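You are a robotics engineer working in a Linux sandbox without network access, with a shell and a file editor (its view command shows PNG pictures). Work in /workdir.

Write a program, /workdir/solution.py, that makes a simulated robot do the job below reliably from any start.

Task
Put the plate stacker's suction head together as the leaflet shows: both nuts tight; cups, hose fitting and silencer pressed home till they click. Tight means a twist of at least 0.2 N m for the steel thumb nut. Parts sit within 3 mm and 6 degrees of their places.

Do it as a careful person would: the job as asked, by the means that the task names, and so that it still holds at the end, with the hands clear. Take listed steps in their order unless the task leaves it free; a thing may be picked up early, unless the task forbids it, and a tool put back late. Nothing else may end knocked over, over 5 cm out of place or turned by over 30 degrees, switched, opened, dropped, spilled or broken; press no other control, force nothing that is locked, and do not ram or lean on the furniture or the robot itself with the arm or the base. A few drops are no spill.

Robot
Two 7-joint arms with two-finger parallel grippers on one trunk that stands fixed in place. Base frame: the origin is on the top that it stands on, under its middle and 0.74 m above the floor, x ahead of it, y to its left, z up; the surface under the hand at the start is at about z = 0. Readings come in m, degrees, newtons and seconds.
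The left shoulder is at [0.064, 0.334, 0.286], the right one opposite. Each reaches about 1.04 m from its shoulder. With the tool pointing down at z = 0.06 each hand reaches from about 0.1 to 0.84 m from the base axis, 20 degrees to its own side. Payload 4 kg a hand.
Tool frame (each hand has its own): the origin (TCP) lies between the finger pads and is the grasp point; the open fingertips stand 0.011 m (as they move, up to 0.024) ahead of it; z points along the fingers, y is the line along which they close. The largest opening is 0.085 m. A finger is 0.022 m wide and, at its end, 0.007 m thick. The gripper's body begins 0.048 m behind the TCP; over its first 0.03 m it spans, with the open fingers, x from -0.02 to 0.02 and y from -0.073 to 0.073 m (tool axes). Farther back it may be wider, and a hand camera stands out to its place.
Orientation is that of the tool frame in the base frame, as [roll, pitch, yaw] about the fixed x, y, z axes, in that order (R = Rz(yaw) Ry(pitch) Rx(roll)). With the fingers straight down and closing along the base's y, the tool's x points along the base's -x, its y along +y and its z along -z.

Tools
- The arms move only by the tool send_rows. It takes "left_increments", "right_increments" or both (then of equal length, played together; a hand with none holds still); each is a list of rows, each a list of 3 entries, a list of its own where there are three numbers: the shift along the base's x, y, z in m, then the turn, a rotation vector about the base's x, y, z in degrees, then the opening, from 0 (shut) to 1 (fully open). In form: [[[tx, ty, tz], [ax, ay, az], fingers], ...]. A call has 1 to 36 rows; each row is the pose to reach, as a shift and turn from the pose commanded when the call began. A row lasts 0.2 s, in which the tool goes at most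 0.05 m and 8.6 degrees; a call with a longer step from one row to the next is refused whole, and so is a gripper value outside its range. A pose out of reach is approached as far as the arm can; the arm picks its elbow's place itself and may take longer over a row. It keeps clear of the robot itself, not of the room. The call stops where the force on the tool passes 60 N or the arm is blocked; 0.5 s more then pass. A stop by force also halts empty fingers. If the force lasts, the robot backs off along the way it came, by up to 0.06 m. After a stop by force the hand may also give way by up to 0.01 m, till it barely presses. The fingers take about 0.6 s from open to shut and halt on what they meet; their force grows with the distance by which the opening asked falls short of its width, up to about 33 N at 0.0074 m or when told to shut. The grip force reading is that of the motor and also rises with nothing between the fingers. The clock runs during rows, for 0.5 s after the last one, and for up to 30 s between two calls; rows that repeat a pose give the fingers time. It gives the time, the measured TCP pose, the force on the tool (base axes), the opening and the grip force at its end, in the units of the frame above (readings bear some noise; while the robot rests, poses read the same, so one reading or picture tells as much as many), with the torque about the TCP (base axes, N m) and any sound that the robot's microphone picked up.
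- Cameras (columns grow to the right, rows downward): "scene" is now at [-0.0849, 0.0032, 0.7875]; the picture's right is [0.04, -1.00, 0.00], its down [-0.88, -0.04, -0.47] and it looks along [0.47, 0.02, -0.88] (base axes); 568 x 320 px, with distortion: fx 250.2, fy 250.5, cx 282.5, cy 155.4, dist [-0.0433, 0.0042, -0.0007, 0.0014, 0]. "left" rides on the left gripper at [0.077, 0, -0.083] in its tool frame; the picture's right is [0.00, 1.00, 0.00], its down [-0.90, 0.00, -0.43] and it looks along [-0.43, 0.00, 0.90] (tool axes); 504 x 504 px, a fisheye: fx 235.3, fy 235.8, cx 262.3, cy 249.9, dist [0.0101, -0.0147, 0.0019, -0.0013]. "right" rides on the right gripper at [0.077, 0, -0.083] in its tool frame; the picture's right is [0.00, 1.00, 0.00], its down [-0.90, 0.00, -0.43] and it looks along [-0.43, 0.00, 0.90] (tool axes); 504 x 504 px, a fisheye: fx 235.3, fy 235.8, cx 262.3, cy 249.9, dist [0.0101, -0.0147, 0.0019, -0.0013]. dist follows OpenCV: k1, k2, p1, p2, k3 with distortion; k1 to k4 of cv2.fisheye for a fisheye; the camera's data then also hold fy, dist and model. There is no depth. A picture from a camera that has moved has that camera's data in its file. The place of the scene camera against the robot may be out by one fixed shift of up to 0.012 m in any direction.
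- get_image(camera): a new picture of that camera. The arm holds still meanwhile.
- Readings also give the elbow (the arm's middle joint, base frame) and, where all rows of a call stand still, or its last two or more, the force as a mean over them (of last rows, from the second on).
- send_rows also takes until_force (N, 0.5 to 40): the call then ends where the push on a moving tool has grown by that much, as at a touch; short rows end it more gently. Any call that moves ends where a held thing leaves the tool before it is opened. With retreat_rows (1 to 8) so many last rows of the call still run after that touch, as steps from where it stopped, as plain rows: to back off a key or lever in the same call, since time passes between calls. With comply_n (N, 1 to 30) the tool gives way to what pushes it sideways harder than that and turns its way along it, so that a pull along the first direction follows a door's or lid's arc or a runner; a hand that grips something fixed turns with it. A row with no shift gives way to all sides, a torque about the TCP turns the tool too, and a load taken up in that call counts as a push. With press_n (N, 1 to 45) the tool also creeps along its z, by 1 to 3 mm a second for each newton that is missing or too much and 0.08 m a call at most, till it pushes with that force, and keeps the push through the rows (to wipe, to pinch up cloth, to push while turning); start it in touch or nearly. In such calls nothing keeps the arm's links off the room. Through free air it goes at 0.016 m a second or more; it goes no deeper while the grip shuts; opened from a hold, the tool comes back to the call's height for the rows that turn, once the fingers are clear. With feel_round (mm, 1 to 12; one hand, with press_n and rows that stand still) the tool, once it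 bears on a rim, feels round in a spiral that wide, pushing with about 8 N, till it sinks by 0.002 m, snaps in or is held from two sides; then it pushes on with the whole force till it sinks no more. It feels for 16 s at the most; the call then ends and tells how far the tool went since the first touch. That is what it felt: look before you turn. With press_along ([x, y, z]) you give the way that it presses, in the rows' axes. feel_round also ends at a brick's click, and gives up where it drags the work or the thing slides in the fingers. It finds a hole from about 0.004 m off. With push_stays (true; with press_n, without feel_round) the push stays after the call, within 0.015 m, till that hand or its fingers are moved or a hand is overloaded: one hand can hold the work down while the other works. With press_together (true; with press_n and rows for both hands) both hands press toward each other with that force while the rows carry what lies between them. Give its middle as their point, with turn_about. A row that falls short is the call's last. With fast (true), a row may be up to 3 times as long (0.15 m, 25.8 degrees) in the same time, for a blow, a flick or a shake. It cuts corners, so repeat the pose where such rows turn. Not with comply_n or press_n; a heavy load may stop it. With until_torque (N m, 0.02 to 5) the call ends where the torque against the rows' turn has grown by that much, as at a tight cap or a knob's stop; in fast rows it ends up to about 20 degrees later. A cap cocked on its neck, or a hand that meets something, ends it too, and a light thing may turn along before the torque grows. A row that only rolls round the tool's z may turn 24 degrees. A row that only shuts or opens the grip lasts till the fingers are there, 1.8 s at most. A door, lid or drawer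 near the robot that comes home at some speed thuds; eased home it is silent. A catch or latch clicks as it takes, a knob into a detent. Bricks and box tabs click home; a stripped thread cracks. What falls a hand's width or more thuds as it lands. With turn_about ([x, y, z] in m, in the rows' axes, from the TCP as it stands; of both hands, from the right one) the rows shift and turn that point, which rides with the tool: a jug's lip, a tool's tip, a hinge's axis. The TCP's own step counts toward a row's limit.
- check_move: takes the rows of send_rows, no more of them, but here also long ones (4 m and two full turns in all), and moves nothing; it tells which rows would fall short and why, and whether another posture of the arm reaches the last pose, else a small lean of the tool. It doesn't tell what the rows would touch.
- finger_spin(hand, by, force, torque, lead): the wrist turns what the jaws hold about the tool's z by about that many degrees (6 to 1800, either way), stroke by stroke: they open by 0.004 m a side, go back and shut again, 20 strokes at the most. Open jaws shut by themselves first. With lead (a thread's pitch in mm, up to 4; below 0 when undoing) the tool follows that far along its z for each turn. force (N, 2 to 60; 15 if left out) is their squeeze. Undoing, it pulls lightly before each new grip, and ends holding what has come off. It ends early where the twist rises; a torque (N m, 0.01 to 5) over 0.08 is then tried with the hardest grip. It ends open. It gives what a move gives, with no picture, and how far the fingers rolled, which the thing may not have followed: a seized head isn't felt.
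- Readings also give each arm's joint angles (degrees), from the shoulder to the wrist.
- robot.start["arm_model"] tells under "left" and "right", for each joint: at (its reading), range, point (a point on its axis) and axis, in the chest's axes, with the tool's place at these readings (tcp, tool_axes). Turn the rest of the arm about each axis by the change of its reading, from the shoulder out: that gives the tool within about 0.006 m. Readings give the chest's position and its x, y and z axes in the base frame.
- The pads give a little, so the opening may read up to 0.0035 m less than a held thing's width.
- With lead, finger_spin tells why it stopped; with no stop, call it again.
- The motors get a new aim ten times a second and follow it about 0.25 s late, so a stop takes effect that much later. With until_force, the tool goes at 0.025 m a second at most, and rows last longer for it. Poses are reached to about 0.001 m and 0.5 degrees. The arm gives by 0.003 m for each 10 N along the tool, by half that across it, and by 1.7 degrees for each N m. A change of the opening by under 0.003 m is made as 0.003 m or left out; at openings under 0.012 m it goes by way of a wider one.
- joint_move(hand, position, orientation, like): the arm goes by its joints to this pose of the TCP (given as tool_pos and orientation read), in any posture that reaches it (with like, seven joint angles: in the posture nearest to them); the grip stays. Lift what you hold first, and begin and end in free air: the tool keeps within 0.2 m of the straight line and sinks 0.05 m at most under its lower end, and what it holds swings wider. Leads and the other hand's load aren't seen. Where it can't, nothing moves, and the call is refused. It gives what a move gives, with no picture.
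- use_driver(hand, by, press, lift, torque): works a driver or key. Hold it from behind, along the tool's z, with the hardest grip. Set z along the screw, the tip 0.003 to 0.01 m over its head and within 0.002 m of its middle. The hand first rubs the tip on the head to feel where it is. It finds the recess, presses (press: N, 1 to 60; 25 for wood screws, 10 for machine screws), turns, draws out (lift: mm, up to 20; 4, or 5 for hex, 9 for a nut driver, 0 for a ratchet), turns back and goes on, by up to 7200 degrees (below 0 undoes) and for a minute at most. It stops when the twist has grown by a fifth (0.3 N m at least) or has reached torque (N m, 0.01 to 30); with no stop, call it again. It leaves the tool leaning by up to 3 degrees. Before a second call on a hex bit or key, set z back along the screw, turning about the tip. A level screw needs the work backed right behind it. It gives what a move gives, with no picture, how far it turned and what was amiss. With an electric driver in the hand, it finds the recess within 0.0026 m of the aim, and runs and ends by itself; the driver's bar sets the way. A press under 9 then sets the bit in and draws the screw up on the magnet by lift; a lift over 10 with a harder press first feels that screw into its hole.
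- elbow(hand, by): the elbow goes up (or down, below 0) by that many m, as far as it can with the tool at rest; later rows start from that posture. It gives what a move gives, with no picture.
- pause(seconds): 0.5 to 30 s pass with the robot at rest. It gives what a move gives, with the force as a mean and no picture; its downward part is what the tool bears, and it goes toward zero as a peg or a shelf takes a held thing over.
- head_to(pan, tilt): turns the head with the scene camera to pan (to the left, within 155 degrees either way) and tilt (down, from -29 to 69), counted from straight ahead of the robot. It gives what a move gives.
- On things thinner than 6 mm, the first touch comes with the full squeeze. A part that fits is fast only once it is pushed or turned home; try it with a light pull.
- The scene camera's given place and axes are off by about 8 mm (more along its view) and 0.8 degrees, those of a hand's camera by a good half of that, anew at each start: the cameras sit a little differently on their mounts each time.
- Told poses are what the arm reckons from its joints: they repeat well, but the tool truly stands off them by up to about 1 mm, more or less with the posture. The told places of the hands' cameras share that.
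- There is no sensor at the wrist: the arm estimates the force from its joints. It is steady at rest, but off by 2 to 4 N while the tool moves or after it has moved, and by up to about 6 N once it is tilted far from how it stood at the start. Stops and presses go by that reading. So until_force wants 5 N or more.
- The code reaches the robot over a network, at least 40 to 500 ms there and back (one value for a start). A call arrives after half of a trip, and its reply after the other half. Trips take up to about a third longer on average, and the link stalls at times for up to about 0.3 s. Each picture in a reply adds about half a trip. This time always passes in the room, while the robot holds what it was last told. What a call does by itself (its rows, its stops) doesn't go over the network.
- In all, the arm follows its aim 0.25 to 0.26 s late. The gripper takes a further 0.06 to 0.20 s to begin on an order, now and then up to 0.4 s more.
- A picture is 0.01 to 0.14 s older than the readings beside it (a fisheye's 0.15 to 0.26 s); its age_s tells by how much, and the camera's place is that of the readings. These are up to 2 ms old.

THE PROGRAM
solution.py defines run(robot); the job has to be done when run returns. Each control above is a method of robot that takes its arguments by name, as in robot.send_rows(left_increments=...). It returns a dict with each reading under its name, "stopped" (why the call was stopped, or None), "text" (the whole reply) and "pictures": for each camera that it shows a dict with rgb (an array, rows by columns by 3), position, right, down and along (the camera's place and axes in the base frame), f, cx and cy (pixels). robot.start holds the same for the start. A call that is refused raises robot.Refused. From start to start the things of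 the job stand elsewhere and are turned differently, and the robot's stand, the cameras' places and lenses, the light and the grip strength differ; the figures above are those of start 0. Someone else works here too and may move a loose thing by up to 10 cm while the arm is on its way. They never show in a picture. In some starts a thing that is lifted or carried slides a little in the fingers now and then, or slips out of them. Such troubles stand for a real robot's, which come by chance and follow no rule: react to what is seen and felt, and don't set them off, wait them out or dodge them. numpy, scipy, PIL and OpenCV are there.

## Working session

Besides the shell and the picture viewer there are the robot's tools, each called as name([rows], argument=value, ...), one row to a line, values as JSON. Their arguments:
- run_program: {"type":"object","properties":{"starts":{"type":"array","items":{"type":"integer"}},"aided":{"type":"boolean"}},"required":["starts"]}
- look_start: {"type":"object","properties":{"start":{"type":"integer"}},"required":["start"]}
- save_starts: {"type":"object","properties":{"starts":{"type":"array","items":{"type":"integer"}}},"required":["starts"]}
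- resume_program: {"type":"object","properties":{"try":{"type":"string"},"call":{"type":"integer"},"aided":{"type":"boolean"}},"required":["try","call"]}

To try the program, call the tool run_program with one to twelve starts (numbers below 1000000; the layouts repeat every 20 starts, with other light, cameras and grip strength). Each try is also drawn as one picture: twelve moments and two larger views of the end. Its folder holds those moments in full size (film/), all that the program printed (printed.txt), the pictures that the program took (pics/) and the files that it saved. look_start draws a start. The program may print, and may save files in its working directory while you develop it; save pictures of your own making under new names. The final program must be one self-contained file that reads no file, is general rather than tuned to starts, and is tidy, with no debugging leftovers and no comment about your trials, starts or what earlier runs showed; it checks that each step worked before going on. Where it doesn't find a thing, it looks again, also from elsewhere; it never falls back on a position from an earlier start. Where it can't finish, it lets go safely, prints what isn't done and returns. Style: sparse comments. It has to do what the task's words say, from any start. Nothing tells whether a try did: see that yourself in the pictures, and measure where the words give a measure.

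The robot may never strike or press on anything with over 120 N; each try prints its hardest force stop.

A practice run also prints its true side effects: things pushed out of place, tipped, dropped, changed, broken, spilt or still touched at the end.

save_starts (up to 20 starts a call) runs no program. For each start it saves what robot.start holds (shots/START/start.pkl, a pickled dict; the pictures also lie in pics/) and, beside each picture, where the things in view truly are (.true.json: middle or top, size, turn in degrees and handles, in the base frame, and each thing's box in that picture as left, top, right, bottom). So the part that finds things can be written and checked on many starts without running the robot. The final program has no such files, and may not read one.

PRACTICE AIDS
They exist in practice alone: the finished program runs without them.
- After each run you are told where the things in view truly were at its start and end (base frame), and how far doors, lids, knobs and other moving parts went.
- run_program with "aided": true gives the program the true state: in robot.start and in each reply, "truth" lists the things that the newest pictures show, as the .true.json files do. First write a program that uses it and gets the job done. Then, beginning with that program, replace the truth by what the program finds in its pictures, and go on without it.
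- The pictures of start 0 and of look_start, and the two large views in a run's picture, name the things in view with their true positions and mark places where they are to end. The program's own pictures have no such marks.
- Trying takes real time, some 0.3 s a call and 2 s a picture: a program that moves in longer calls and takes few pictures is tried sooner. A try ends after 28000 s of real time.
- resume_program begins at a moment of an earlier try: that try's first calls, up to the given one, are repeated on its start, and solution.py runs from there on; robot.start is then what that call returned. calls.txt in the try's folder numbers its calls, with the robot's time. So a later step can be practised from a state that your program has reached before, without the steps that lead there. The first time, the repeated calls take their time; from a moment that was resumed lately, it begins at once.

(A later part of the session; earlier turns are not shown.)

```bash
cd /workdir; cat src/a_geometry.py src/b_kinematics.py src/c_shapes.py
```

```text
"""Assembles the plate stacker's suction head in the order of its leaflet."""
import collections
import contextlib
import functools
import itertools

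import cv2
import numpy as np
from scipy.optimize import least_squares
from scipy.sparse.csgraph import dijkstra
from scipy.spatial.transform import Rotation

MM = 1e-3
EX, EY, EZ = np.eye(3)
CAMERA_AT = np.array([0.077, 0.0, -0.083])
DOWN = np.diag([-1.0, 1.0, -1.0])


class Trouble(Exception):
    """A step did not work out; it may be tried again."""


class Refusal(Trouble):
    """The robot would not make a move."""


def unit(v):
    v = np.asarray(v, float)
    return v / (np.linalg.norm(v, axis=-1, keepdims=True) + 1e-12)


def turn(vector):
    return Rotation.from_rotvec(vector).as_matrix()


def about_z(degrees):
    return turn(np.radians(degrees) * EZ)


def rotvec(R):
    return Rotation.from_matrix(R).as_rotvec()


def angle(a, b):
    return float(np.degrees(np.arccos(np.clip(unit(a) @ unit(b), -1, 1))))


def attitude(yaw=0.0, tilt=0.0, side=0.0):
    """Tool axes: fingers down, the camera toward the robot; tilt swings the fingers away from the camera."""
    return about_z(yaw) @ turn(np.radians(side) * EX) @ turn(-np.radians(tilt) * EY) @ DOWN


def frame_of(axis):
    z = unit(axis)
    x = unit(np.cross(EY if abs(z[1]) < 0.9 else EX, z))
    return np.column_stack([x, np.cross(z, x), z])


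class Pose:
    def __init__(self, p=(0, 0, 0), R=np.eye(3)):
        self.p, self.R = np.array(p, float), np.array(R, float)

    def __call__(self, points):
        return np.asarray(points, float) @ self.R.T + self.p

    def __mul__(self, other):
        return Pose(self(other.p), self.R @ other.R)

    def inv(self):
        return Pose(-self.p @ self.R, self.R.T)

    def local(self, points):
        return (np.asarray(points, float) - self.p) @ self.R

    def shifted(self, d):
        return Pose(self.p + d, self.R)

    def nudged(self, v):
        """Moved by a shift and a rotation vector in its own axes."""
        return self * Pose(v[:3], turn(v[3:6]))

    @property
    def axis(self):
        return self.R[:, 2]


# ---------------------------------------------------------------- kinematics

def spin(k, a):
    """Rotations by the angles a about axis k (1 is y, 2 is z)."""
    i, j = (k + 1) % 3, (k + 2) % 3
    R = np.zeros(np.shape(a) + (3, 3))
    R[..., k, k] = 1
    R[..., i, i] = R[..., j, j] = np.cos(a)
    R[..., j, i] = np.sin(a)
    R[..., i, j] = -np.sin(a)
    return R


def wrap(a):
    return (a + np.pi) % (2 * np.pi) - np.pi


class Chain:
    """A shoulder-elbow-wrist arm whose joints turn about z, y, z, y, z, y, z when it stands upright."""
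    AXES = (2, 1, 2, 1, 2, 1, 2)

    def __init__(self, model, chest):
        points = np.array(model['point'] + [model['tcp']])
        R, self.links, self.signs = np.eye(3), [], []
        for i, k in enumerate(self.AXES):
            axis = unit(model['axis'][i])
            self.signs.append(np.sign((R @ axis)[k]))
            R = R @ turn(-np.radians(model['at'][i]) * axis)
            self.links.append(R @ (points[i + 1] - points[i]))
        self.signs = np.array(self.signs)
        self.tool = np.diag(np.sign(np.diag(R @ np.array(model['tool_axes']).T)))
        self.foot = points[0] + chest
        self.low, self.high = np.radians(model['range']).T

    def forward(self, q):
        """Joint points with the TCP last, joint axes and tool axes for joint angles of shape (n, 7)."""
        R, points, axes = np.eye(3), [np.tile(self.foot, (len(q), 1))], []
        for i, k in enumerate(self.AXES):
            R = R @ spin(k, self.signs[i] * q[:, i])
            axes.append(R[:, :, k] * self.signs[i])
            points.append(points[-1] + R @ self.links[i])
        return np.stack(points, 1), np.stack(axes, 1), R @ self.tool

    def pose(self, q):
        points, _, R = self.forward(q[None])
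        return Pose(points[0, -1], R[0])

    def track(self, q, p, R, steps=4):
        """Least joint motion from q to the poses (p, R); also tells which were reached."""
        for _ in range(steps):
            points, axes, now = self.forward(q)
            miss = np.concatenate([p - points[:, -1], rotvec(R @ now.transpose(0, 2, 1))], 1)
            J = np.concatenate([np.cross(axes, points[:, -1:] - points[:, :-1]), axes], 2)
            dq = (J @ np.linalg.solve(J.transpose(0, 2, 1) @ J + 1e-5 * np.eye(6), miss[..., None]))[..., 0]
            q = q + np.clip(dq, -0.3, 0.3)
        return q, np.abs(miss).max(1) < 1e-3

    def postures(self, p, R, swivels):
        """Joint angles of shape (poses, variants, 7) for a set of upper-arm rolls and both wrist flips."""
        upper, fore, hand = (sum(link[2] for link in self.links[i:i + 2]) for i in (1, 3, 5))
        reach = p - R[:, :, 2] * hand - self.foot - self.links[0][2] * EZ
        bend = np.arccos(np.clip(((reach ** 2).sum(1) - upper ** 2 - fore ** 2) / (2 * upper * fore), -1, 1))
        found = []
        for roll in np.radians(swivels):
            vx, vy = fore * np.sin(bend) * np.cos(roll), fore * np.sin(bend) * np.sin(roll)
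            out = np.sqrt(np.maximum(reach[:, 0] ** 2 + reach[:, 1] ** 2 - vy ** 2, 1e-6))
            lean = np.arctan2(out, reach[:, 2]) - np.arctan2(vx, upper + fore * np.cos(bend))
            pan = np.arctan2(reach[:, 1], reach[:, 0]) - np.arctan2(vy, out)
            W = (spin(2, pan) @ spin(1, lean) @ spin(2, roll) @ spin(1, bend)).transpose(0, 2, 1) @ R @ self.tool
            for s in (1, -1):
                wrist = [np.arctan2(s * W[:, 1, 2], s * W[:, 0, 2]), s * np.arccos(np.clip(W[:, 2, 2], -1, 1)),
                         np.arctan2(s * W[:, 2, 1], -s * W[:, 2, 0])]
                found.append(np.column_stack([pan, lean, np.full(len(p), roll), bend] + wrist) * self.signs)
        q = np.stack(found, 1)
        n = q.shape[1]
        q, reached = self.track(q.reshape(-1, 7), np.repeat(p, n, 0), np.repeat(R, n, 0))
        return wrap(q).reshape(-1, n, 7), reached.reshape(-1, n)

    def margins(self, q):
        return np.degrees(np.minimum(q - self.low, self.high - q))


# ---------------------------------------------------------------- shapes of the robot and the station

TABLE, STEEL, DARK, PLEATS, BRASS, BRONZE, BLUE, RED, SHADE, HOLE, PAPER, OTHER = range(12)


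class Shape:
    """A box, or a cylinder about its z axis when round. A pad widens it for collision checks."""

    def __init__(self, pose, half, skin=OTHER, round=False, pad=0.0):
        self.pose, self.half, self.skin, self.round, self.pad = pose, np.array(half, float), skin, round, pad

    def placed(self, pose):
        return Shape(pose * self.pose, self.half, self.skin, self.round, self.pad)

    def distance(self, points):
        d = np.abs(self.pose.local(points))
        if self.round:
            d = np.stack([np.hypot(d[..., 0], d[..., 1]), d[..., 2]], -1) - self.half[1:]
        else:
            d = d - self.half
        return np.linalg.norm(np.maximum(d, 0), axis=-1) + np.minimum(d.max(-1), 0) - self.pad

    def hit(self, origin, rays):
        """How far each ray runs before it meets the shape."""
        o, d = self.pose.local(origin), rays @ self.pose.R + 1e-12
        a, b = (-self.half - o) / d, (self.half - o) / d
        near, far = np.minimum(a, b).max(-1), np.maximum(a, b).min(-1)
        if self.round:
            k = d[..., 0] ** 2 + d[..., 1] ** 2
            mid = -(d[..., :2] @ o[:2]) / k
            span = mid ** 2 - (o[:2] @ o[:2] - self.half[0] ** 2) / k
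            root = np.sqrt(np.maximum(span, 0))
            near, far = np.maximum(near, mid - root), np.minimum(far, mid + root)
        return np.where((near < far) & (near > 0), near, np.inf)

    def surface(self, spacing):
        counts = np.ceil(2 * self.half / spacing).astype(int) + 1
        grid = np.stack(np.meshgrid(*[np.linspace(-1, 1, n) for n in counts]), -1).reshape(-1, 3)
        grid = grid[np.abs(grid).max(1) == 1]
        if self.round:
            grid[:, :2] /= np.maximum(np.hypot(grid[:, :1], grid[:, 1:2]), 1)
        return self.pose(grid * self.half)


def block(x, y, z, skin=OTHER, pad=0.0):
    """A box from its ranges in mm."""
    ranges = np.array([x, y, z]) * MM
    return Shape(Pose(ranges.mean(1)), np.ptp(ranges, axis=1) / 2, skin, pad=pad)


def rod(a, b, radius, skin=OTHER, pad=0.0):
    a, b = np.array(a, float), np.array(b, float)
    return Shape(Pose((a + b) / 2, frame_of(b - a)), [radius, radius, np.linalg.norm(b - a) / 2], skin, True, pad)


def top_of(shape):
    return shape.pose.p[2] + np.abs(shape.pose.R[2]) @ shape.half


def clearance(shapes, points, radii=0.0, enough=0.03):
    """Least gap between the shapes and each set of spheres; points has the shape (sets, spheres, 3)."""
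    radii = np.broadcast_to(radii, points.shape[:-1])
    gaps = np.full(points.shape[:-1], enough)
    low, high = points.min((0, 1)), points.max((0, 1))
    for shape in shapes:
        reach = np.abs(shape.pose.R) @ shape.half + shape.pad + enough
        a, b = shape.pose.p - reach, shape.pose.p + reach
        if (a > high + radii.max()).any() or (b < low - radii.max()).any():
            continue
        near = (points[..., 2] - radii < b[2]) & (points[..., 1] + radii > a[1]) & (points[..., 1] - radii < b[1])
        gaps[near] = np.minimum(gaps[near], shape.distance(points[near]) - radii[near])
    return gaps.min(-1)


def fingertip(width):
    """How far the fingertips stand ahead of the TCP."""
    return np.sqrt(0.0575 ** 2 - (width / 2 - 0.0057) ** 2) - 0.033


def gripper_shapes(width):
    """The pads first, then the linkage and the palm, in tool axes."""
    h, tip = width / 2 / MM, fingertip(width) / MM
    swing = 0.8 * (1 - h / 42.5) - 0.13
    crank = (30.6 + 31.8 * np.cos(swing), -83 + 31.8 * np.sin(swing))
    pads = [block((-11, 11), (h, h + 7), (tip - 38, tip)), block((-9, 9), (h + 7, h + 12.5), (tip - 38, tip - 6))]
    links = [block((-14, 14), (h + 1, h + 16), (tip - 52, tip - 38))]
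    knee = (h + 25.5, tip - 50.5)
    for a, b, wide in (((13.2, -77), (h + 7.5, tip - 44), 19.5), (crank, knee, 18), ((h + 9, tip - 41), knee, 14)):
        a, b = np.array([0, *a]) * MM, np.array([0, *b]) * MM
        along = unit(b - a)
        pose = Pose((a + b) / 2, np.column_stack([EX, np.cross(along, EX), along]))
        links.append(Shape(pose, [wide * MM, 0.0065, np.linalg.norm(b - a) / 2 + 0.004]))
    half_turn = Pose(R=about_z(180))
    return (pads + [s.placed(half_turn) for s in pads],
            links + [s.placed(half_turn) for s in links] + [block((-20, 20), (-25, 25), (-100, -48))])


@functools.lru_cache(64)
def gripper_spheres(width):
    pads, links = gripper_shapes(width)
    groups = [(s.surface(0.0056), 0.0) for s in pads] + [(s.surface(0.014), 0.002) for s in links]
    groups += [([(0, y, -0.082) for y in (-0.028, 0.028)], 0.022),
               (circle((0, 0, -0.086), 0.053, 24)[0], 0.002), (circle((0, 0, -0.103), 0.037, 10)[0], 0.017),
               ([(0, 0, -0.138)], 0.054), ([(0, 0, z) for z in np.arange(-0.17, -0.31, -0.022)], 0.044),
               ([(0.084, 0, -0.1)], 0.028), ([(0.053, 0, -0.112)], 0.02),
               ([(0.056, y, -0.158) for y in (-0.03, 0, 0.03)], 0.027)]
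    return np.vstack([g for g, _ in groups]), np.concatenate([np.full(len(g), r) for g, r in groups])


def limb_spheres(points):
    """Spheres along the upper arm and the forearm, from joint points of shape (n, 8, 3)."""
    upper, fore = np.linspace(0.35, 1, 8)[:, None], np.linspace(0.1, 1, 9)[:, None]
    centres = [points[:, 1:2] * (1 - upper) + points[:, 3:4] * upper, points[:, 3:4] * (1 - fore) + points[:, 5:6] * fore]
    return np.concatenate(centres, 1), np.r_[np.full(8, 0.06), np.linspace(0.06, 0.05, 9)]


POST = [rod((0, 0, 0), (0, 0, 0.09), 0.055, pad=0.003), block((-130, 66), (-28, 28), (88, 107), pad=0.004),
        rod((0, 0, 0.1), (-0.11, 0, 0.8), 0.03, pad=0.01)]
BEHIND_POST = block((-900, -100), (-1, 1), (0, 1200))
UNSEEN = [block((-2000, 2000), (-2000, 2000), (-100, 120)), block((400, 2000), (-2000, 2000), (0, 230)),
          block((650, 2000), (-2000, 2000), (0, 2000))]

# The station in its own frame: the origin is on the table under the middle of the manifold bar.
BAR_TOP = 0.052
PLATE_SEAT = 0.067
PLATE_TOP = 0.073
STUD_TOP = 0.0855
STEM_TOP = 0.1
BORES = [(x, y) for x in (0.017, -0.017) for y in (0.036, -0.036)]
STUDS = [(0.0, 0.078), (0.0, -0.078)]
AIR_IN, EXHAUST = (0.0, 0.119), (0.0, -0.119)
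PLATE_REST = Pose((0.1, 0.26, 0.012), about_z(90))
STEM_RACK = [(0.004, 0.217 + 0.042 * k, 0.006) for k in range(4)]
TABLE_TOP = block((-350, 435), (-610, 610), (-100, 0), TABLE)
PLATE_SHADOW = block((68, 132), (200, 320), (-1, 0.1), STEEL)
FIXTURES = [
    TABLE_TOP,
    block((-400, 480), (620, 2000), (-100, 10)),
    block((475, 600), (-2000, 2000), (-100, 1500)),
    block((-52, 52), (-150, 150), (0, 8), BLUE),
    block((-32, 32), (-135, 135), (8, 52), STEEL),
    block((-64, 24), (196, 364), (0, 32), STEEL), block((-64, 24), (184, 376), (0, 4), STEEL),
    block((-64, 24), (-364, -196), (0, 20), STEEL), block((-64, 24), (-376, -184), (0, 4), STEEL),
    block((68, 132), (200, 208), (0, 12), STEEL), block((68, 132), (312, 320), (0, 12), STEEL),
    block((90, 110), (208, 312), (0, 4), STEEL),
    block((-32, -14), (99, 135), (51, 52.1)), block((-32, -14), (-135, -99), (51, 52.1)),
    *[block((-44, 44), (y - 14, y + 14), (8, 38), BLUE) for y in (-99, 99)],
    *[rod((-0.049, y, 0.023), (0.049, y, 0.023), 0.005, STEEL) for y in (-0.099, 0.099)],
    *[rod((x, y, BAR_TOP), (x, y, top), r, STEEL) for x, y in STUDS for top, r in ((PLATE_SEAT, 0.008), (STUD_TOP, 0.004))],
    *[rod((x, y, 0.028), (x, y, BAR_TOP + 0.0002), radius, HOLE)
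      for places, radius in (([(0, 0)], 0.0115), (BORES, 0.0085), ([AIR_IN, EXHAUST], 0.0053)) for x, y in places],
    *[rod((-0.044, y, 0.006), (-0.044, y, 0.0322), 0.0085, HOLE) for _, y, _ in STEM_RACK],
]


def leaflet_shapes(pose, spare=0.0):
    """The leaflet and the stand behind it; pose is the middle of its lower edge."""
    face = pose * Pose(R=turn(np.radians(30) * EY))
    half = 210 + spare / MM
    return [block((0, 150), (-half, half), (0, 300), PAPER, 0.006 + spare).placed(face)]
```

```bash
cd /workdir; cat src/d_camera.py src/e1_station.py src/e2_parts.py
```

```text
# ---------------------------------------------------------------- pictures

def camera_pose(picture):
    u, _, vt = np.linalg.svd(np.column_stack([picture['right'], picture['down'], picture['along']]))
    return Pose(picture['position'], u @ vt)


def sample(image, uv):
    flat = np.asarray(uv, np.float32).reshape(-1, 2)
    grid = np.zeros((len(flat) // 1024 * 1024 + 1024, 2), np.float32)
    grid[:len(flat)] = flat
    values = cv2.remap(image, grid.reshape(-1, 1024, 2), None, cv2.INTER_LINEAR)
    return values.reshape((-1,) + image.shape[2:])[:len(flat)].reshape(np.shape(uv)[:-1] + image.shape[2:])


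class View:
    """A picture with the pose of its camera; for a hand's camera also the tool's pose and opening."""

    def __init__(self, picture, cam, tool=None, width=0.0, robot=()):
        self.cam, self.tool, self.width, self.robot = cam, tool, width, list(robot)
        self.rgb = cv2.GaussianBlur(np.asarray(picture['rgb'], np.float32), (0, 0), 0.6)
        self.f = np.array([picture['f'], picture.get('fy', picture['f'])])
        self.centre = np.array([picture['cx'], picture['cy']])
        self.k = np.array(picture.get('dist', np.zeros(5)), float)
        self.fisheye = picture.get('model') == 'fisheye'

    def bend(self, theta):
        t, k = theta ** 2, self.k
        return 1 + t * (k[0] + t * (k[1] + t * (k[2] + t * k[3])))

    def project(self, points, cam=None):
        q = (cam or self.cam).local(points)
        if self.fisheye:
            r = np.hypot(q[..., :1], q[..., 1:2]) + 1e-12
            theta = np.minimum(np.arctan2(r, q[..., 2:]), 1.5)
            return q[..., :2] / r * theta * self.bend(theta) * self.f + self.centre
        xy = np.clip(q[..., :2] / np.maximum(q[..., 2:], 1e-3), -2, 2)
        r2 = (xy ** 2).sum(-1, keepdims=True)
        return xy * (1 + r2 * (self.k[0] + r2 * self.k[1])) * self.f + self.centre

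    def rays(self, uv):
        xy = (np.asarray(uv, float) - self.centre) / self.f
        r = theta = np.linalg.norm(xy, axis=-1, keepdims=True) + 1e-12
        for _ in range(4):
            theta = r / self.bend(theta)
        return np.concatenate([xy / r * np.sin(theta), np.cos(theta)], -1) @ self.cam.R.T

    def inside(self, uv, margin=6):
        size = np.array(self.rgb.shape[1::-1])
        framed = ((uv > margin) & (uv < size - margin)).all(-1)
        return framed & (np.linalg.norm(uv - self.centre, axis=-1) < 250 - margin) if self.fisheye else framed

    def in_sight(self, points, shapes, slack=0.0015):
        """Which points show in the picture with neither the robot nor one of the shapes before them."""
        away = points - self.cam.p
        far = np.linalg.norm(away, axis=-1)
        seen = self.inside(self.project(points))
        for shape in self.robot + list(shapes):
            seen &= shape.hit(self.cam.p, away / far[..., None]) > far - slack
        return seen

    def normals(self, points, tangents):
        uv = self.project(points)
        along = unit(self.project(points + 1e-4 * tangents) - uv)
        return uv, along[:, ::-1] * (1, -1)

    def steps(self, uv, normal, offsets):
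        """Colour change per pixel across a line, at offsets along its normal."""
        along = normal[:, ::-1] * (-1, 1)
        at = uv[:, None] + offsets[:, None] * normal[:, None]
        change = sum(sample(self.rgb, at + 0.6 * normal[:, None] + s * along[:, None])
                     - sample(self.rgb, at - 0.6 * normal[:, None] + s * along[:, None]) for s in (-0.8, 0, 0.8))
        return np.linalg.norm(change, axis=-1) / 3.6

    def edges(self, points, tangents, reach):
        """The picture's edge next to each point of an outline: its pixel, its normal and whether there is one."""
        uv, normal = self.normals(points, tangents)
        offsets = np.arange(-reach - 0.5, reach + 0.6, 0.25)
        g = self.steps(uv, normal, offsets)
        peak = (g[:, 1:-1] >= g[:, :-2]) & (g[:, 1:-1] > g[:, 2:])
        worth = peak * np.sqrt(g[:, 1:-1]) * np.exp(-0.7 * (offsets[1:-1] / reach) ** 2)
        i, k = np.arange(len(g)), worth.argmax(1) + 1
        a, b, c = g[i, k - 1], g[i, k], g[i, k + 1]
        offset = offsets[k] + 0.125 * np.clip((a - c) / (a - 2 * b + c - 1e-9), -1, 1)
        return uv + offset[:, None] * normal, normal, (worth.max(1) > 0) & (b > 4)


def circle(centre, radius, n):
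    a = (np.arange(n) + 0.5) * 2 * np.pi / n
    return np.c_[radius * np.cos(a), radius * np.sin(a), 0 * a] + centre, np.c_[-np.sin(a), np.cos(a), 0 * a]


def stroke(a, b, n):
    a, b = np.array(a, float), np.array(b, float)
    return a + (np.arange(n)[:, None] + 0.5) / n * (b - a), np.tile(unit(b - a), (n, 1))


def rectangle(hx, hy, z, spacing=0.008):
    corners = np.array([(-hx, -hy, z), (hx, -hy, z), (hx, hy, z), (-hx, hy, z)])
    return [stroke(a, b, int(np.linalg.norm(b - a) / spacing)) for a, b in zip(corners, np.roll(corners, -1, 0))]


def joined(curves):
    return np.vstack([c[0] for c in curves]), np.vstack([c[1] for c in curves])


def bar_outline(bores=True):
    curves = rectangle(0.03175, 0.135, BAR_TOP) + rectangle(0.052, 0.15, 0.0078, 0.012)
    curves += [circle((x, y, BAR_TOP), 0.00525, 16) for x, y in (AIR_IN, EXHAUST)]
    if bores:
        curves += [circle((0, 0, BAR_TOP), 0.0114, 28)] + [circle((x, y, BAR_TOP), 0.00837, 20) for x, y in BORES]
    return joined(curves)


def fit_edges(views, place, outlines, start, spread, reaches=(3, 2, 1.5), prior=None):
    """Fits parameters so that the outlines fall on the pictures' edges.

    place(v, i) gives the outline's pose and the camera's pose for view i, outlines(v, i) its visible points and
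    tangents. spread holds the parameters' standard deviations about prior. Returns them and the share that fits.
    """
    v, spread = np.array(start, float), np.array(spread, float)
    prior = v.copy() if prior is None else prior
    share = 0.0
    for reach in reaches:
        matches, total = [], 0
        for i, view in enumerate(views):
            pose, cam = place(v, i)
            points, tangents = outlines(v, i)
            if len(points):
                seen = view.cam * cam.inv() * pose
                uv, normal, found = view.edges(seen(points), tangents @ seen.R.T, reach)
                matches.append((i, points[found], uv[found], normal[found]))
                total += len(points)
        if sum(len(m[1]) for m in matches) < 8:
            return v, 0.0

        def misses(u):
            gaps = []
            for i, points, uv, normal in matches:
                pose, cam = place(u, i)
                gaps.append(((views[i].project(pose(points), cam) - uv) * normal).sum(1))
            return np.concatenate(gaps)

        scale = max(0.35, reach / 4)
        for _ in range(3):
            r = misses(v)
            J = np.column_stack([(misses(v + 1e-6 * e) - r) / 1e-6 for e in np.eye(len(v))])
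            weighted = J.T / (1 + (r / scale) ** 2) / 0.7 ** 2
            v = v - np.linalg.solve(weighted @ J + np.diag(spread ** -2), weighted @ r + (v - prior) / spread ** 2)
        share = (np.abs(misses(v)) < 0.8).sum() / total
    return v, share


# ---------------------------------------------------------------- finding the station

def rough_station(view):
    """Matches the blue plate, the grey bar on it and the table around it in a top view of the scene picture."""
    cell = 0.004
    x, y = np.meshgrid(np.arange(-0.1, 0.8, cell), np.arange(-0.8, 0.8, cell), indexing='ij')
    layers = []
    for z in (0.008, BAR_TOP):
        rgb = sample(view.rgb, view.project(np.stack([x, y, np.full_like(x, z)], -1))) + 8
        layers.append(np.log(rgb[..., 2] / rgb[..., 0]))
    table = np.median(layers[0][(np.abs(x - 0.25) < 0.2) & (np.abs(y) < 0.35)])
    low, high = (layer - table for layer in layers)
    blue, plain, grey = low > 0.8, np.abs(low) < 0.12, (high > 0.15) & (high < 0.7)
    u, v = np.meshgrid(np.arange(-50, 51) * cell, np.arange(-50, 51) * cell, indexing='ij')
    best, found = 1.6, None
    for yaw in range(-30, 31, 2):
        a, b, _ = np.moveaxis(np.stack([u, v, 0 * u], -1) @ about_z(yaw), -1, 0)
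        zones = ((blue, (a > -0.052) & (a < -0.032) & (np.abs(b) < 0.15)),
                 (grey, (np.abs(a) < 0.03) & (np.abs(b) < 0.135)),
                 (plain, ((a > -0.075) & (a < -0.056) & (np.abs(b) < 0.15))
                  | ((np.abs(a + 0.01) < 0.05) & (np.abs(np.abs(b) - 0.165) < 0.012))))
        shares = [cv2.filter2D(mask.astype(np.float32), -1, np.float32(zone / zone.sum())) for mask, zone in zones]
        score = np.where(shares[0] > 0.4, sum(shares), 0)
        i = np.unravel_index(score.argmax(), score.shape)
        if score[i] > best:
            best, found = score[i], Pose((x[i], y[i], 0), about_z(yaw))
    return found


def match_outline(view, pose, outline, shifts, yaws):
    """The pose, among shifted and turned ones, whose outline lies on the strongest edges."""
    points, tangents = outline
    best, found = -1.0, pose
    for yaw in yaws:
        turned = Pose(pose.p, about_z(yaw) @ pose.R)
        world = turned(points)
        _, normal = view.normals(world, tangents @ turned.R.T)
        uv = view.project(world + shifts[:, None])
        change = np.linalg.norm(sample(view.rgb, uv + 1.5 * normal) - sample(view.rgb, uv - 1.5 * normal), axis=-1)
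        score = (np.minimum(change, 50) * view.inside(uv)).mean(1)
        if score.max() > best:
            best, found = score.max(), turned.shifted(shifts[score.argmax()])
    return found


def grid(reach, step, heights=(0.0,)):
    side = np.arange(-reach, reach + step / 2, step)
    return np.array(list(itertools.product(side, side, heights)))


def station_edges(view, pose, outline, shapes=()):
    points, tangents = outline
    seen = view.in_sight(pose(points), [s.placed(pose) for s in FIXTURES] + list(shapes))
    return points[seen], tangents[seen]


def fit_mount(views, mount, station):
    """The camera's pose on the hand and the bar's pose that agree best with all views."""
    outline = bar_outline()
    bar = match_outline(views[0], station, outline, grid(0.045, 0.0018), np.arange(-4, 4.1, 1))
    loose = []
    for view in views:
        rough = match_outline(view, bar, outline, grid(0.015, 0.0015, (-0.006, -0.002, 0.002, 0.006)), (-1, 0, 1))
        visible = station_edges(view, rough, outline)
        v, _ = fit_edges([view], lambda v, i: (rough.nudged(v), view.cam), lambda v, i: visible, np.zeros(6),
                         [0.01] * 3 + [0.02] * 3, (4, 3, 2))
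        loose.append(rough.nudged(v))

    def place(v, i):
        tool = views[i].tool.shifted(v[10 + 3 * i:13 + 3 * i])
        return Pose(bar.p + v[6:9], turn(v[9] * EZ) @ bar.R), tool * mount.nudged(v)

    def disagreement(v):
        corners = np.array([(x, y, BAR_TOP) for x in (-0.03, 0.03) for y in (-0.1, 0.1)])
        gaps = [cam.local(pose(corners)) - view.cam.local(seen(corners))
                for (pose, cam), view, seen in zip((place(v, i) for i in range(len(views))), views, loose)]
        return np.r_[np.ravel(gaps) / 0.0005, (v - prior) / spread]

    spread = np.array([0.006] * 3 + [0.012] * 3 + [0.02, 0.02, 0.0007, 0.1] + [0.0002] * 3 * len(views))
    prior = np.zeros(len(spread))
    prior[8] = -bar.p[2]
    v = least_squares(disagreement, prior, x_scale=spread, loss='soft_l1').x
    visible = [station_edges(view, seen, outline) for view, seen in zip(views, loose)]
    v, share = fit_edges(views, place, lambda v, i: visible[i], v, spread, (2.5, 1.5, 1.5), prior)
    return mount.nudged(v), place(v, 0)[0], share


# ---------------------------------------------------------------- the parts

class Grasp:
    """The tool's pose in a part's frame and the part's width between the pads."""

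    def __init__(self, tool, width, cost=0.0):
        self.tool, self.width, self.cost, self.short = tool, width, cost, 0.0
        self.corners = tool([(a, b * (width / 2 + 0.007), fingertip(width)) for a in (-0.011, 0.011) for b in (-1, 1)])
        self.low = self.corners[:, 2].min()


def tool_at(R, height, width, x, depth):
    """The tool's pose that has this height of a part's axis depth mm into the pads and x mm off their middle."""
    return Pose(height * EZ - R @ (x * MM, 0, fingertip(width) - depth * MM), R)


def between_pads(tool, width, heights):
    line = tool.local(heights[:, None] * EZ)
    return (np.abs(line[:, 0]) < 0.0105) & (line[:, 2] < fingertip(width) - 0.0005)


class Kind:
    """A turned part. Its outline lists (radius, height, skin up to the next point) in mm from foot to top.

    To seat it, the pads take it at one of the tilts between the heights of zone and stay above floor.
    In its seat it is sunk that deep. A soft part gives under each pad.
    """
    rolls = range(0, 360, 15)

    def __init__(self, name, outline, zone, width, sunk=0, floor=-99, bore=0, give=0,
                 tilts=(0, 15, -15, 30, -30, 40, 50, 60, -45, -60)):
        self.name, self.zone, self.width, self.tilts = name, np.array(zone) * MM, width * MM, tilts
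        self.sunk, self.floor, self.bore, self.give = sunk * MM, floor * MM, bore * MM, give * MM
        self.outline = np.array(outline)[:, :2] * MM
        self.length = self.outline[-1, 1]
        self.sections = [(a, b, point[2]) for a, b, point in zip(self.outline, self.outline[1:], outline) if b[1] > a[1]]
        self.body = [rod(a[1] * EZ, b[1] * EZ, max(a[0], b[0]), skin) for a, b, skin in self.sections]
        self.core = [rod(a[1] * EZ, b[1] * EZ, min(a[0], b[0]) - 0.0002) for a, b, _ in self.sections]
        self.pieces = np.array([np.vstack([circle(z * EZ, r, 16)[0] for r, z in (a, b)]) for a, b, _ in self.sections])

    @property
    def size(self):
        """How far it reaches from its middle."""
        return np.linalg.norm(self.pieces - self.length / 2 * EZ, axis=-1).max()

    def rests(self):
        """The ways it can rest on a level top, as poses about its middle."""
        r, z = self.outline.T
        centre = np.average((z[1:] + z[:-1]) / 2, weights=(r[1:] + r[:-1]) ** 2 * np.diff(z))
        pitch = min(np.radians(np.arange(-25, 25.1, 0.5)), key=lambda a: (r * np.cos(a) - (z - centre) * np.sin(a)).max())
        lying = [about_z(yaw) @ (np.cos(pitch), 0, np.sin(pitch)) for yaw in range(0, 360, 15)]
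        return [self.resting(frame_of(axis)) for axis in (EZ, -EZ, *lying)]

    def steady_rests(self):
        """The upright and the lying rests in which it may be set down."""
        upright = [rest for rest in self.rests() if rest.axis[2] > 0.9 and self.outline[0, 0] > 0.006]
        lying = [rest for rest in self.rests() if abs(rest.axis[2]) < 0.9]
        return upright[::3], lying[::2]

    def tipped(self, rest):
        """The pose, on the way from standing on its head, from which it falls into a lying rest."""
        return self.resting(frame_of(unit(rest.axis * (1, 1, 0)) - 0.3 * EZ))

    def resting(self, R):
        pose = Pose(-R[:, 2] * self.length / 2, R)
        r, z = self.outline.T
        return pose.shifted(-(pose.p[2] + z * R[2, 2] - r * np.hypot(*R[:2, 2])).min() * EZ)

    def edges(self, eye):
        """Rims and side outlines as seen from eye, in the part's own frame."""
        curves = [circle(z * EZ, r, int(r / 0.0003)) for r, z in self.outline]
        curves += [circle(z * EZ, self.bore, 14) for z in (0, self.length) if self.bore]
        for (r0, z0), (r1, z1), _ in self.sections:
            cosine = (r0 + (r1 - r0) / (z1 - z0) * (eye[2] - z0)) / np.hypot(*eye[:2])
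            for side in (1, -1) if abs(cosine) < 0.9 and z1 - z0 > 0.003 else ():
                out = turn(side * np.arccos(cosine) * EZ) @ unit(eye * (1, 1, 0))
                curves.append(stroke(r0 * out + z0 * EZ, r1 * out + z1 * EZ, int((z1 - z0) / 0.0015)))
        return joined(curves)

    @functools.cache
    def seating_grasps(self):
        """Per tilt a list of grasps across the zone, best first. Some have to let go short of the seat."""
        choices, span = [], np.ptp(self.zone)
        for tilt in self.tilts:
            found = []
            for x, depth in itertools.product(range(-10, 11, 2), range(15)):
                grasp = Grasp(tool_at(attitude(0, tilt), self.zone.mean(), self.width, x, depth), self.width)
                contact = between_pads(grasp.tool, self.width, np.linspace(*self.zone, 40)).mean() * span
                grasp.short = max(0.0, self.sunk + 0.0012 - grasp.low)
                grasp.cost = ((tilt / 50) ** 2 * (1 if tilt > 0 else 1.6) + abs(tilt) / 50 + abs(x) / 20 + depth / 1000
                              + grasp.short / 0.008 + 2 * (1 - min(1.0, contact / min(span - 0.002, 0.018))))
                if contact > min(0.007, 0.7 * span) and grasp.low > self.floor and grasp.short <= max(0.6 * self.sunk, 0):
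                    found.append(grasp)
            choices.append(sorted(found, key=lambda grasp: grasp.cost))
        return choices

    @functools.cache
    def staging_grasps(self):
        """Lists of grasps anywhere across the part or on its ends, for setting it down again."""
        choices, heights = [], np.arange(0.0005, self.length, 0.001)
        radii = np.interp(heights, self.outline[:, 1], self.outline[:, 0])
        skin = np.vstack([circle(z * EZ, r, 24)[0] for r, z in zip(radii, heights)])
        for tilt, height in itertools.product((0, *range(30, 151, 15), *range(-30, -151, -30)), heights[3::4]):
            R, found = attitude(0, tilt), []
            for x, depth in itertools.product((0, 6, -6) if self.length < 0.025 else (0,), range(10, 0, -1)):
                held = radii[between_pads(tool_at(R, height, self.width, x, depth), self.width, heights)]
                contact, width = (held > held.max() - 0.001 - self.give).sum(), 2 * held.max()
                tool = tool_at(R, height, width, x, depth)
                aside, across, ahead = tool.local(skin).T
                widest = across[(np.abs(aside) < 0.0118) & (ahead < fingertip(width) + 0.0008)].max()
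                if contact > 5 and widest < width / 2 + 0.0006 + self.give:
                    cost = 2 * (1 - min(1.0, contact / 9)) + 100 * (self.width - width) + 20 * abs(height - self.zone.mean())
                    found.append(Grasp(tool, width, max(cost, 0) + 0.01 * abs(depth - 6) + 0.04 * abs(x)))
            choices.append(sorted(found, key=lambda grasp: grasp.cost))
        for lean in (0, 20, -20):
            R = attitude(0, 90) @ about_z(90) @ turn(np.radians(lean) * EY)
            tools = [tool_at(R, self.length / 2, self.length, 0, depth) for depth in range(8, 1, -1)]
            choices.append([Grasp(tool, self.length, 1.2) for tool in tools])
        return choices


class Plate(Kind):
    rolls = (0, 180)

    def __init__(self):
        super().__init__('keeper plate', [(28, 0, STEEL), (28, 6, STEEL)], zone=(0, 6), width=56, sunk=-8, tilts=(0,))
        self.body = self.core = [block((-94, 94), (-28, 28), (0, 6), DARK)]
        self.pieces = np.array([block((x, x + 47), (-28, 28), (0, 6)).surface(1) for x in range(-94, 94, 47)])
        self.sections = self.sections * len(self.pieces)

    def rests(self):
        return [Pose(R=about_z(yaw)) for yaw in range(0, 180, 5)]

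    @functools.cache
    def staging_grasps(self):
        return [[Grasp(tool_at(attitude(), self.length / 2, self.width, x, depth), self.width, abs(x) / 100 + 1 - depth / 2)
                 for depth in (2, 1, 0)] for x in range(-75, 76, 25)]

    def edges(self, eye):
        top = self.length * (eye[2] > 0)
        holes = [circle((y, x, top), r, 18) for places, r in ((BORES, 0.00575), (STUDS, 0.0045)) for x, y in places]
        return joined(rectangle(0.094, 0.028, top, 0.004) + holes)


FILTER = Kind('dust filter', [(9.5, 0, DARK), (11, 2, DARK), (11, 4, PLEATS), (11, 28, DARK), (11, 38, DARK)],
              zone=(26, 38), width=22, sunk=24)
BUSH = Kind('guide bush', [(8, 0, BRASS), (8, 23, BRASS), (11, 23, BRASS), (11, 32, BRASS)],
            zone=(23, 32), width=22, sunk=23, bore=4.4)
STEM = Kind('plunger stem', [(4, 0, STEEL), (4, 26, STEEL), (8, 26, STEEL), (8, 30, STEEL), (5, 30, STEEL), (5, 55, STEEL),
                             (3.25, 55, STEEL), (3.25, 65, STEEL)], zone=(33, 55), width=10, sunk=26, floor=32)
NUT = Kind('thumb nut', [(8, 0, STEEL), (8, 4, STEEL), (12.7, 4, STEEL), (12.7, 15, STEEL)],
           zone=(4, 15), width=25, bore=4, tilts=(0,))
CUP = Kind('suction cup', [(8, 0, RED), (8, 9, RED), (12, 13, RED), (10, 17, RED), (14, 22, RED)],
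           zone=(12, 22), width=28, give=5, tilts=(0,))
FITTING = Kind('hose fitting', [(5, 0, STEEL), (5, 12.5, STEEL), (7.5, 12.5, STEEL), (7.5, 21, BLUE), (8.3, 21, BLUE),
                                (8.3, 37, BLUE)], zone=(21, 37), width=16.6, sunk=12.5)
SILENCER = Kind('silencer', [(5, 0, BRASS), (5, 12.5, BRASS), (8, 12.5, BRASS), (8, 24, BRONZE), (7.5, 24, BRONZE),
                             (4.5, 44, BRONZE)], zone=(12.5, 24), width=16, sunk=12.5)
PLATE = Plate()
STOCK = {FILTER: 1, BUSH: 4, STEM: 4, PLATE: 1, NUT: 2, CUP: 4, FITTING: 1, SILENCER: 1}
GREY = [NUT, FILTER, STEM]
ALIKE = {kind: kinds for kinds in ([BUSH, SILENCER], GREY, [CUP], [FITTING], [PLATE]) for kind in kinds}


class Part:
    """Its pose has the origin at the middle of the foot and z toward the top.

    A sure part needs no closer look, a fixed one counts as scenery, and one that is askew leans on something.
    """

    def __init__(self, kind, pose, sure=False):
        self.kind, self.pose, self.sure = kind, pose, sure
        self.range, self.fixed, self.askew = np.inf, False, False

    @property
    def middle(self):
        return self.pose(self.kind.length / 2 * EZ)

    @property
    def upright(self):
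        return self.pose.axis[2] > 0.95

    @property
    def racked(self):
        return self.kind is STEM and self.upright and self.sure

    @property
    def grounded(self):
        """Its pose, raised where a measurement has put it into the table."""
        return self.pose.shifted(-min(self.pose(self.kind.pieces)[..., 2].min(), 0) * EZ)

    def shapes(self):
        return [shape.placed(self.pose) for shape in self.kind.body]

    def surface(self, spacing):
        return np.vstack([shape.surface(spacing) for shape in self.shapes()])

    def moved(self, v):
        """The pose after a shift and a turn about the part's middle."""
        R = turn(v[3:6])
        return Pose(self.middle + v[:3] + R @ (self.pose.p - self.middle), R @ self.pose.R)
```

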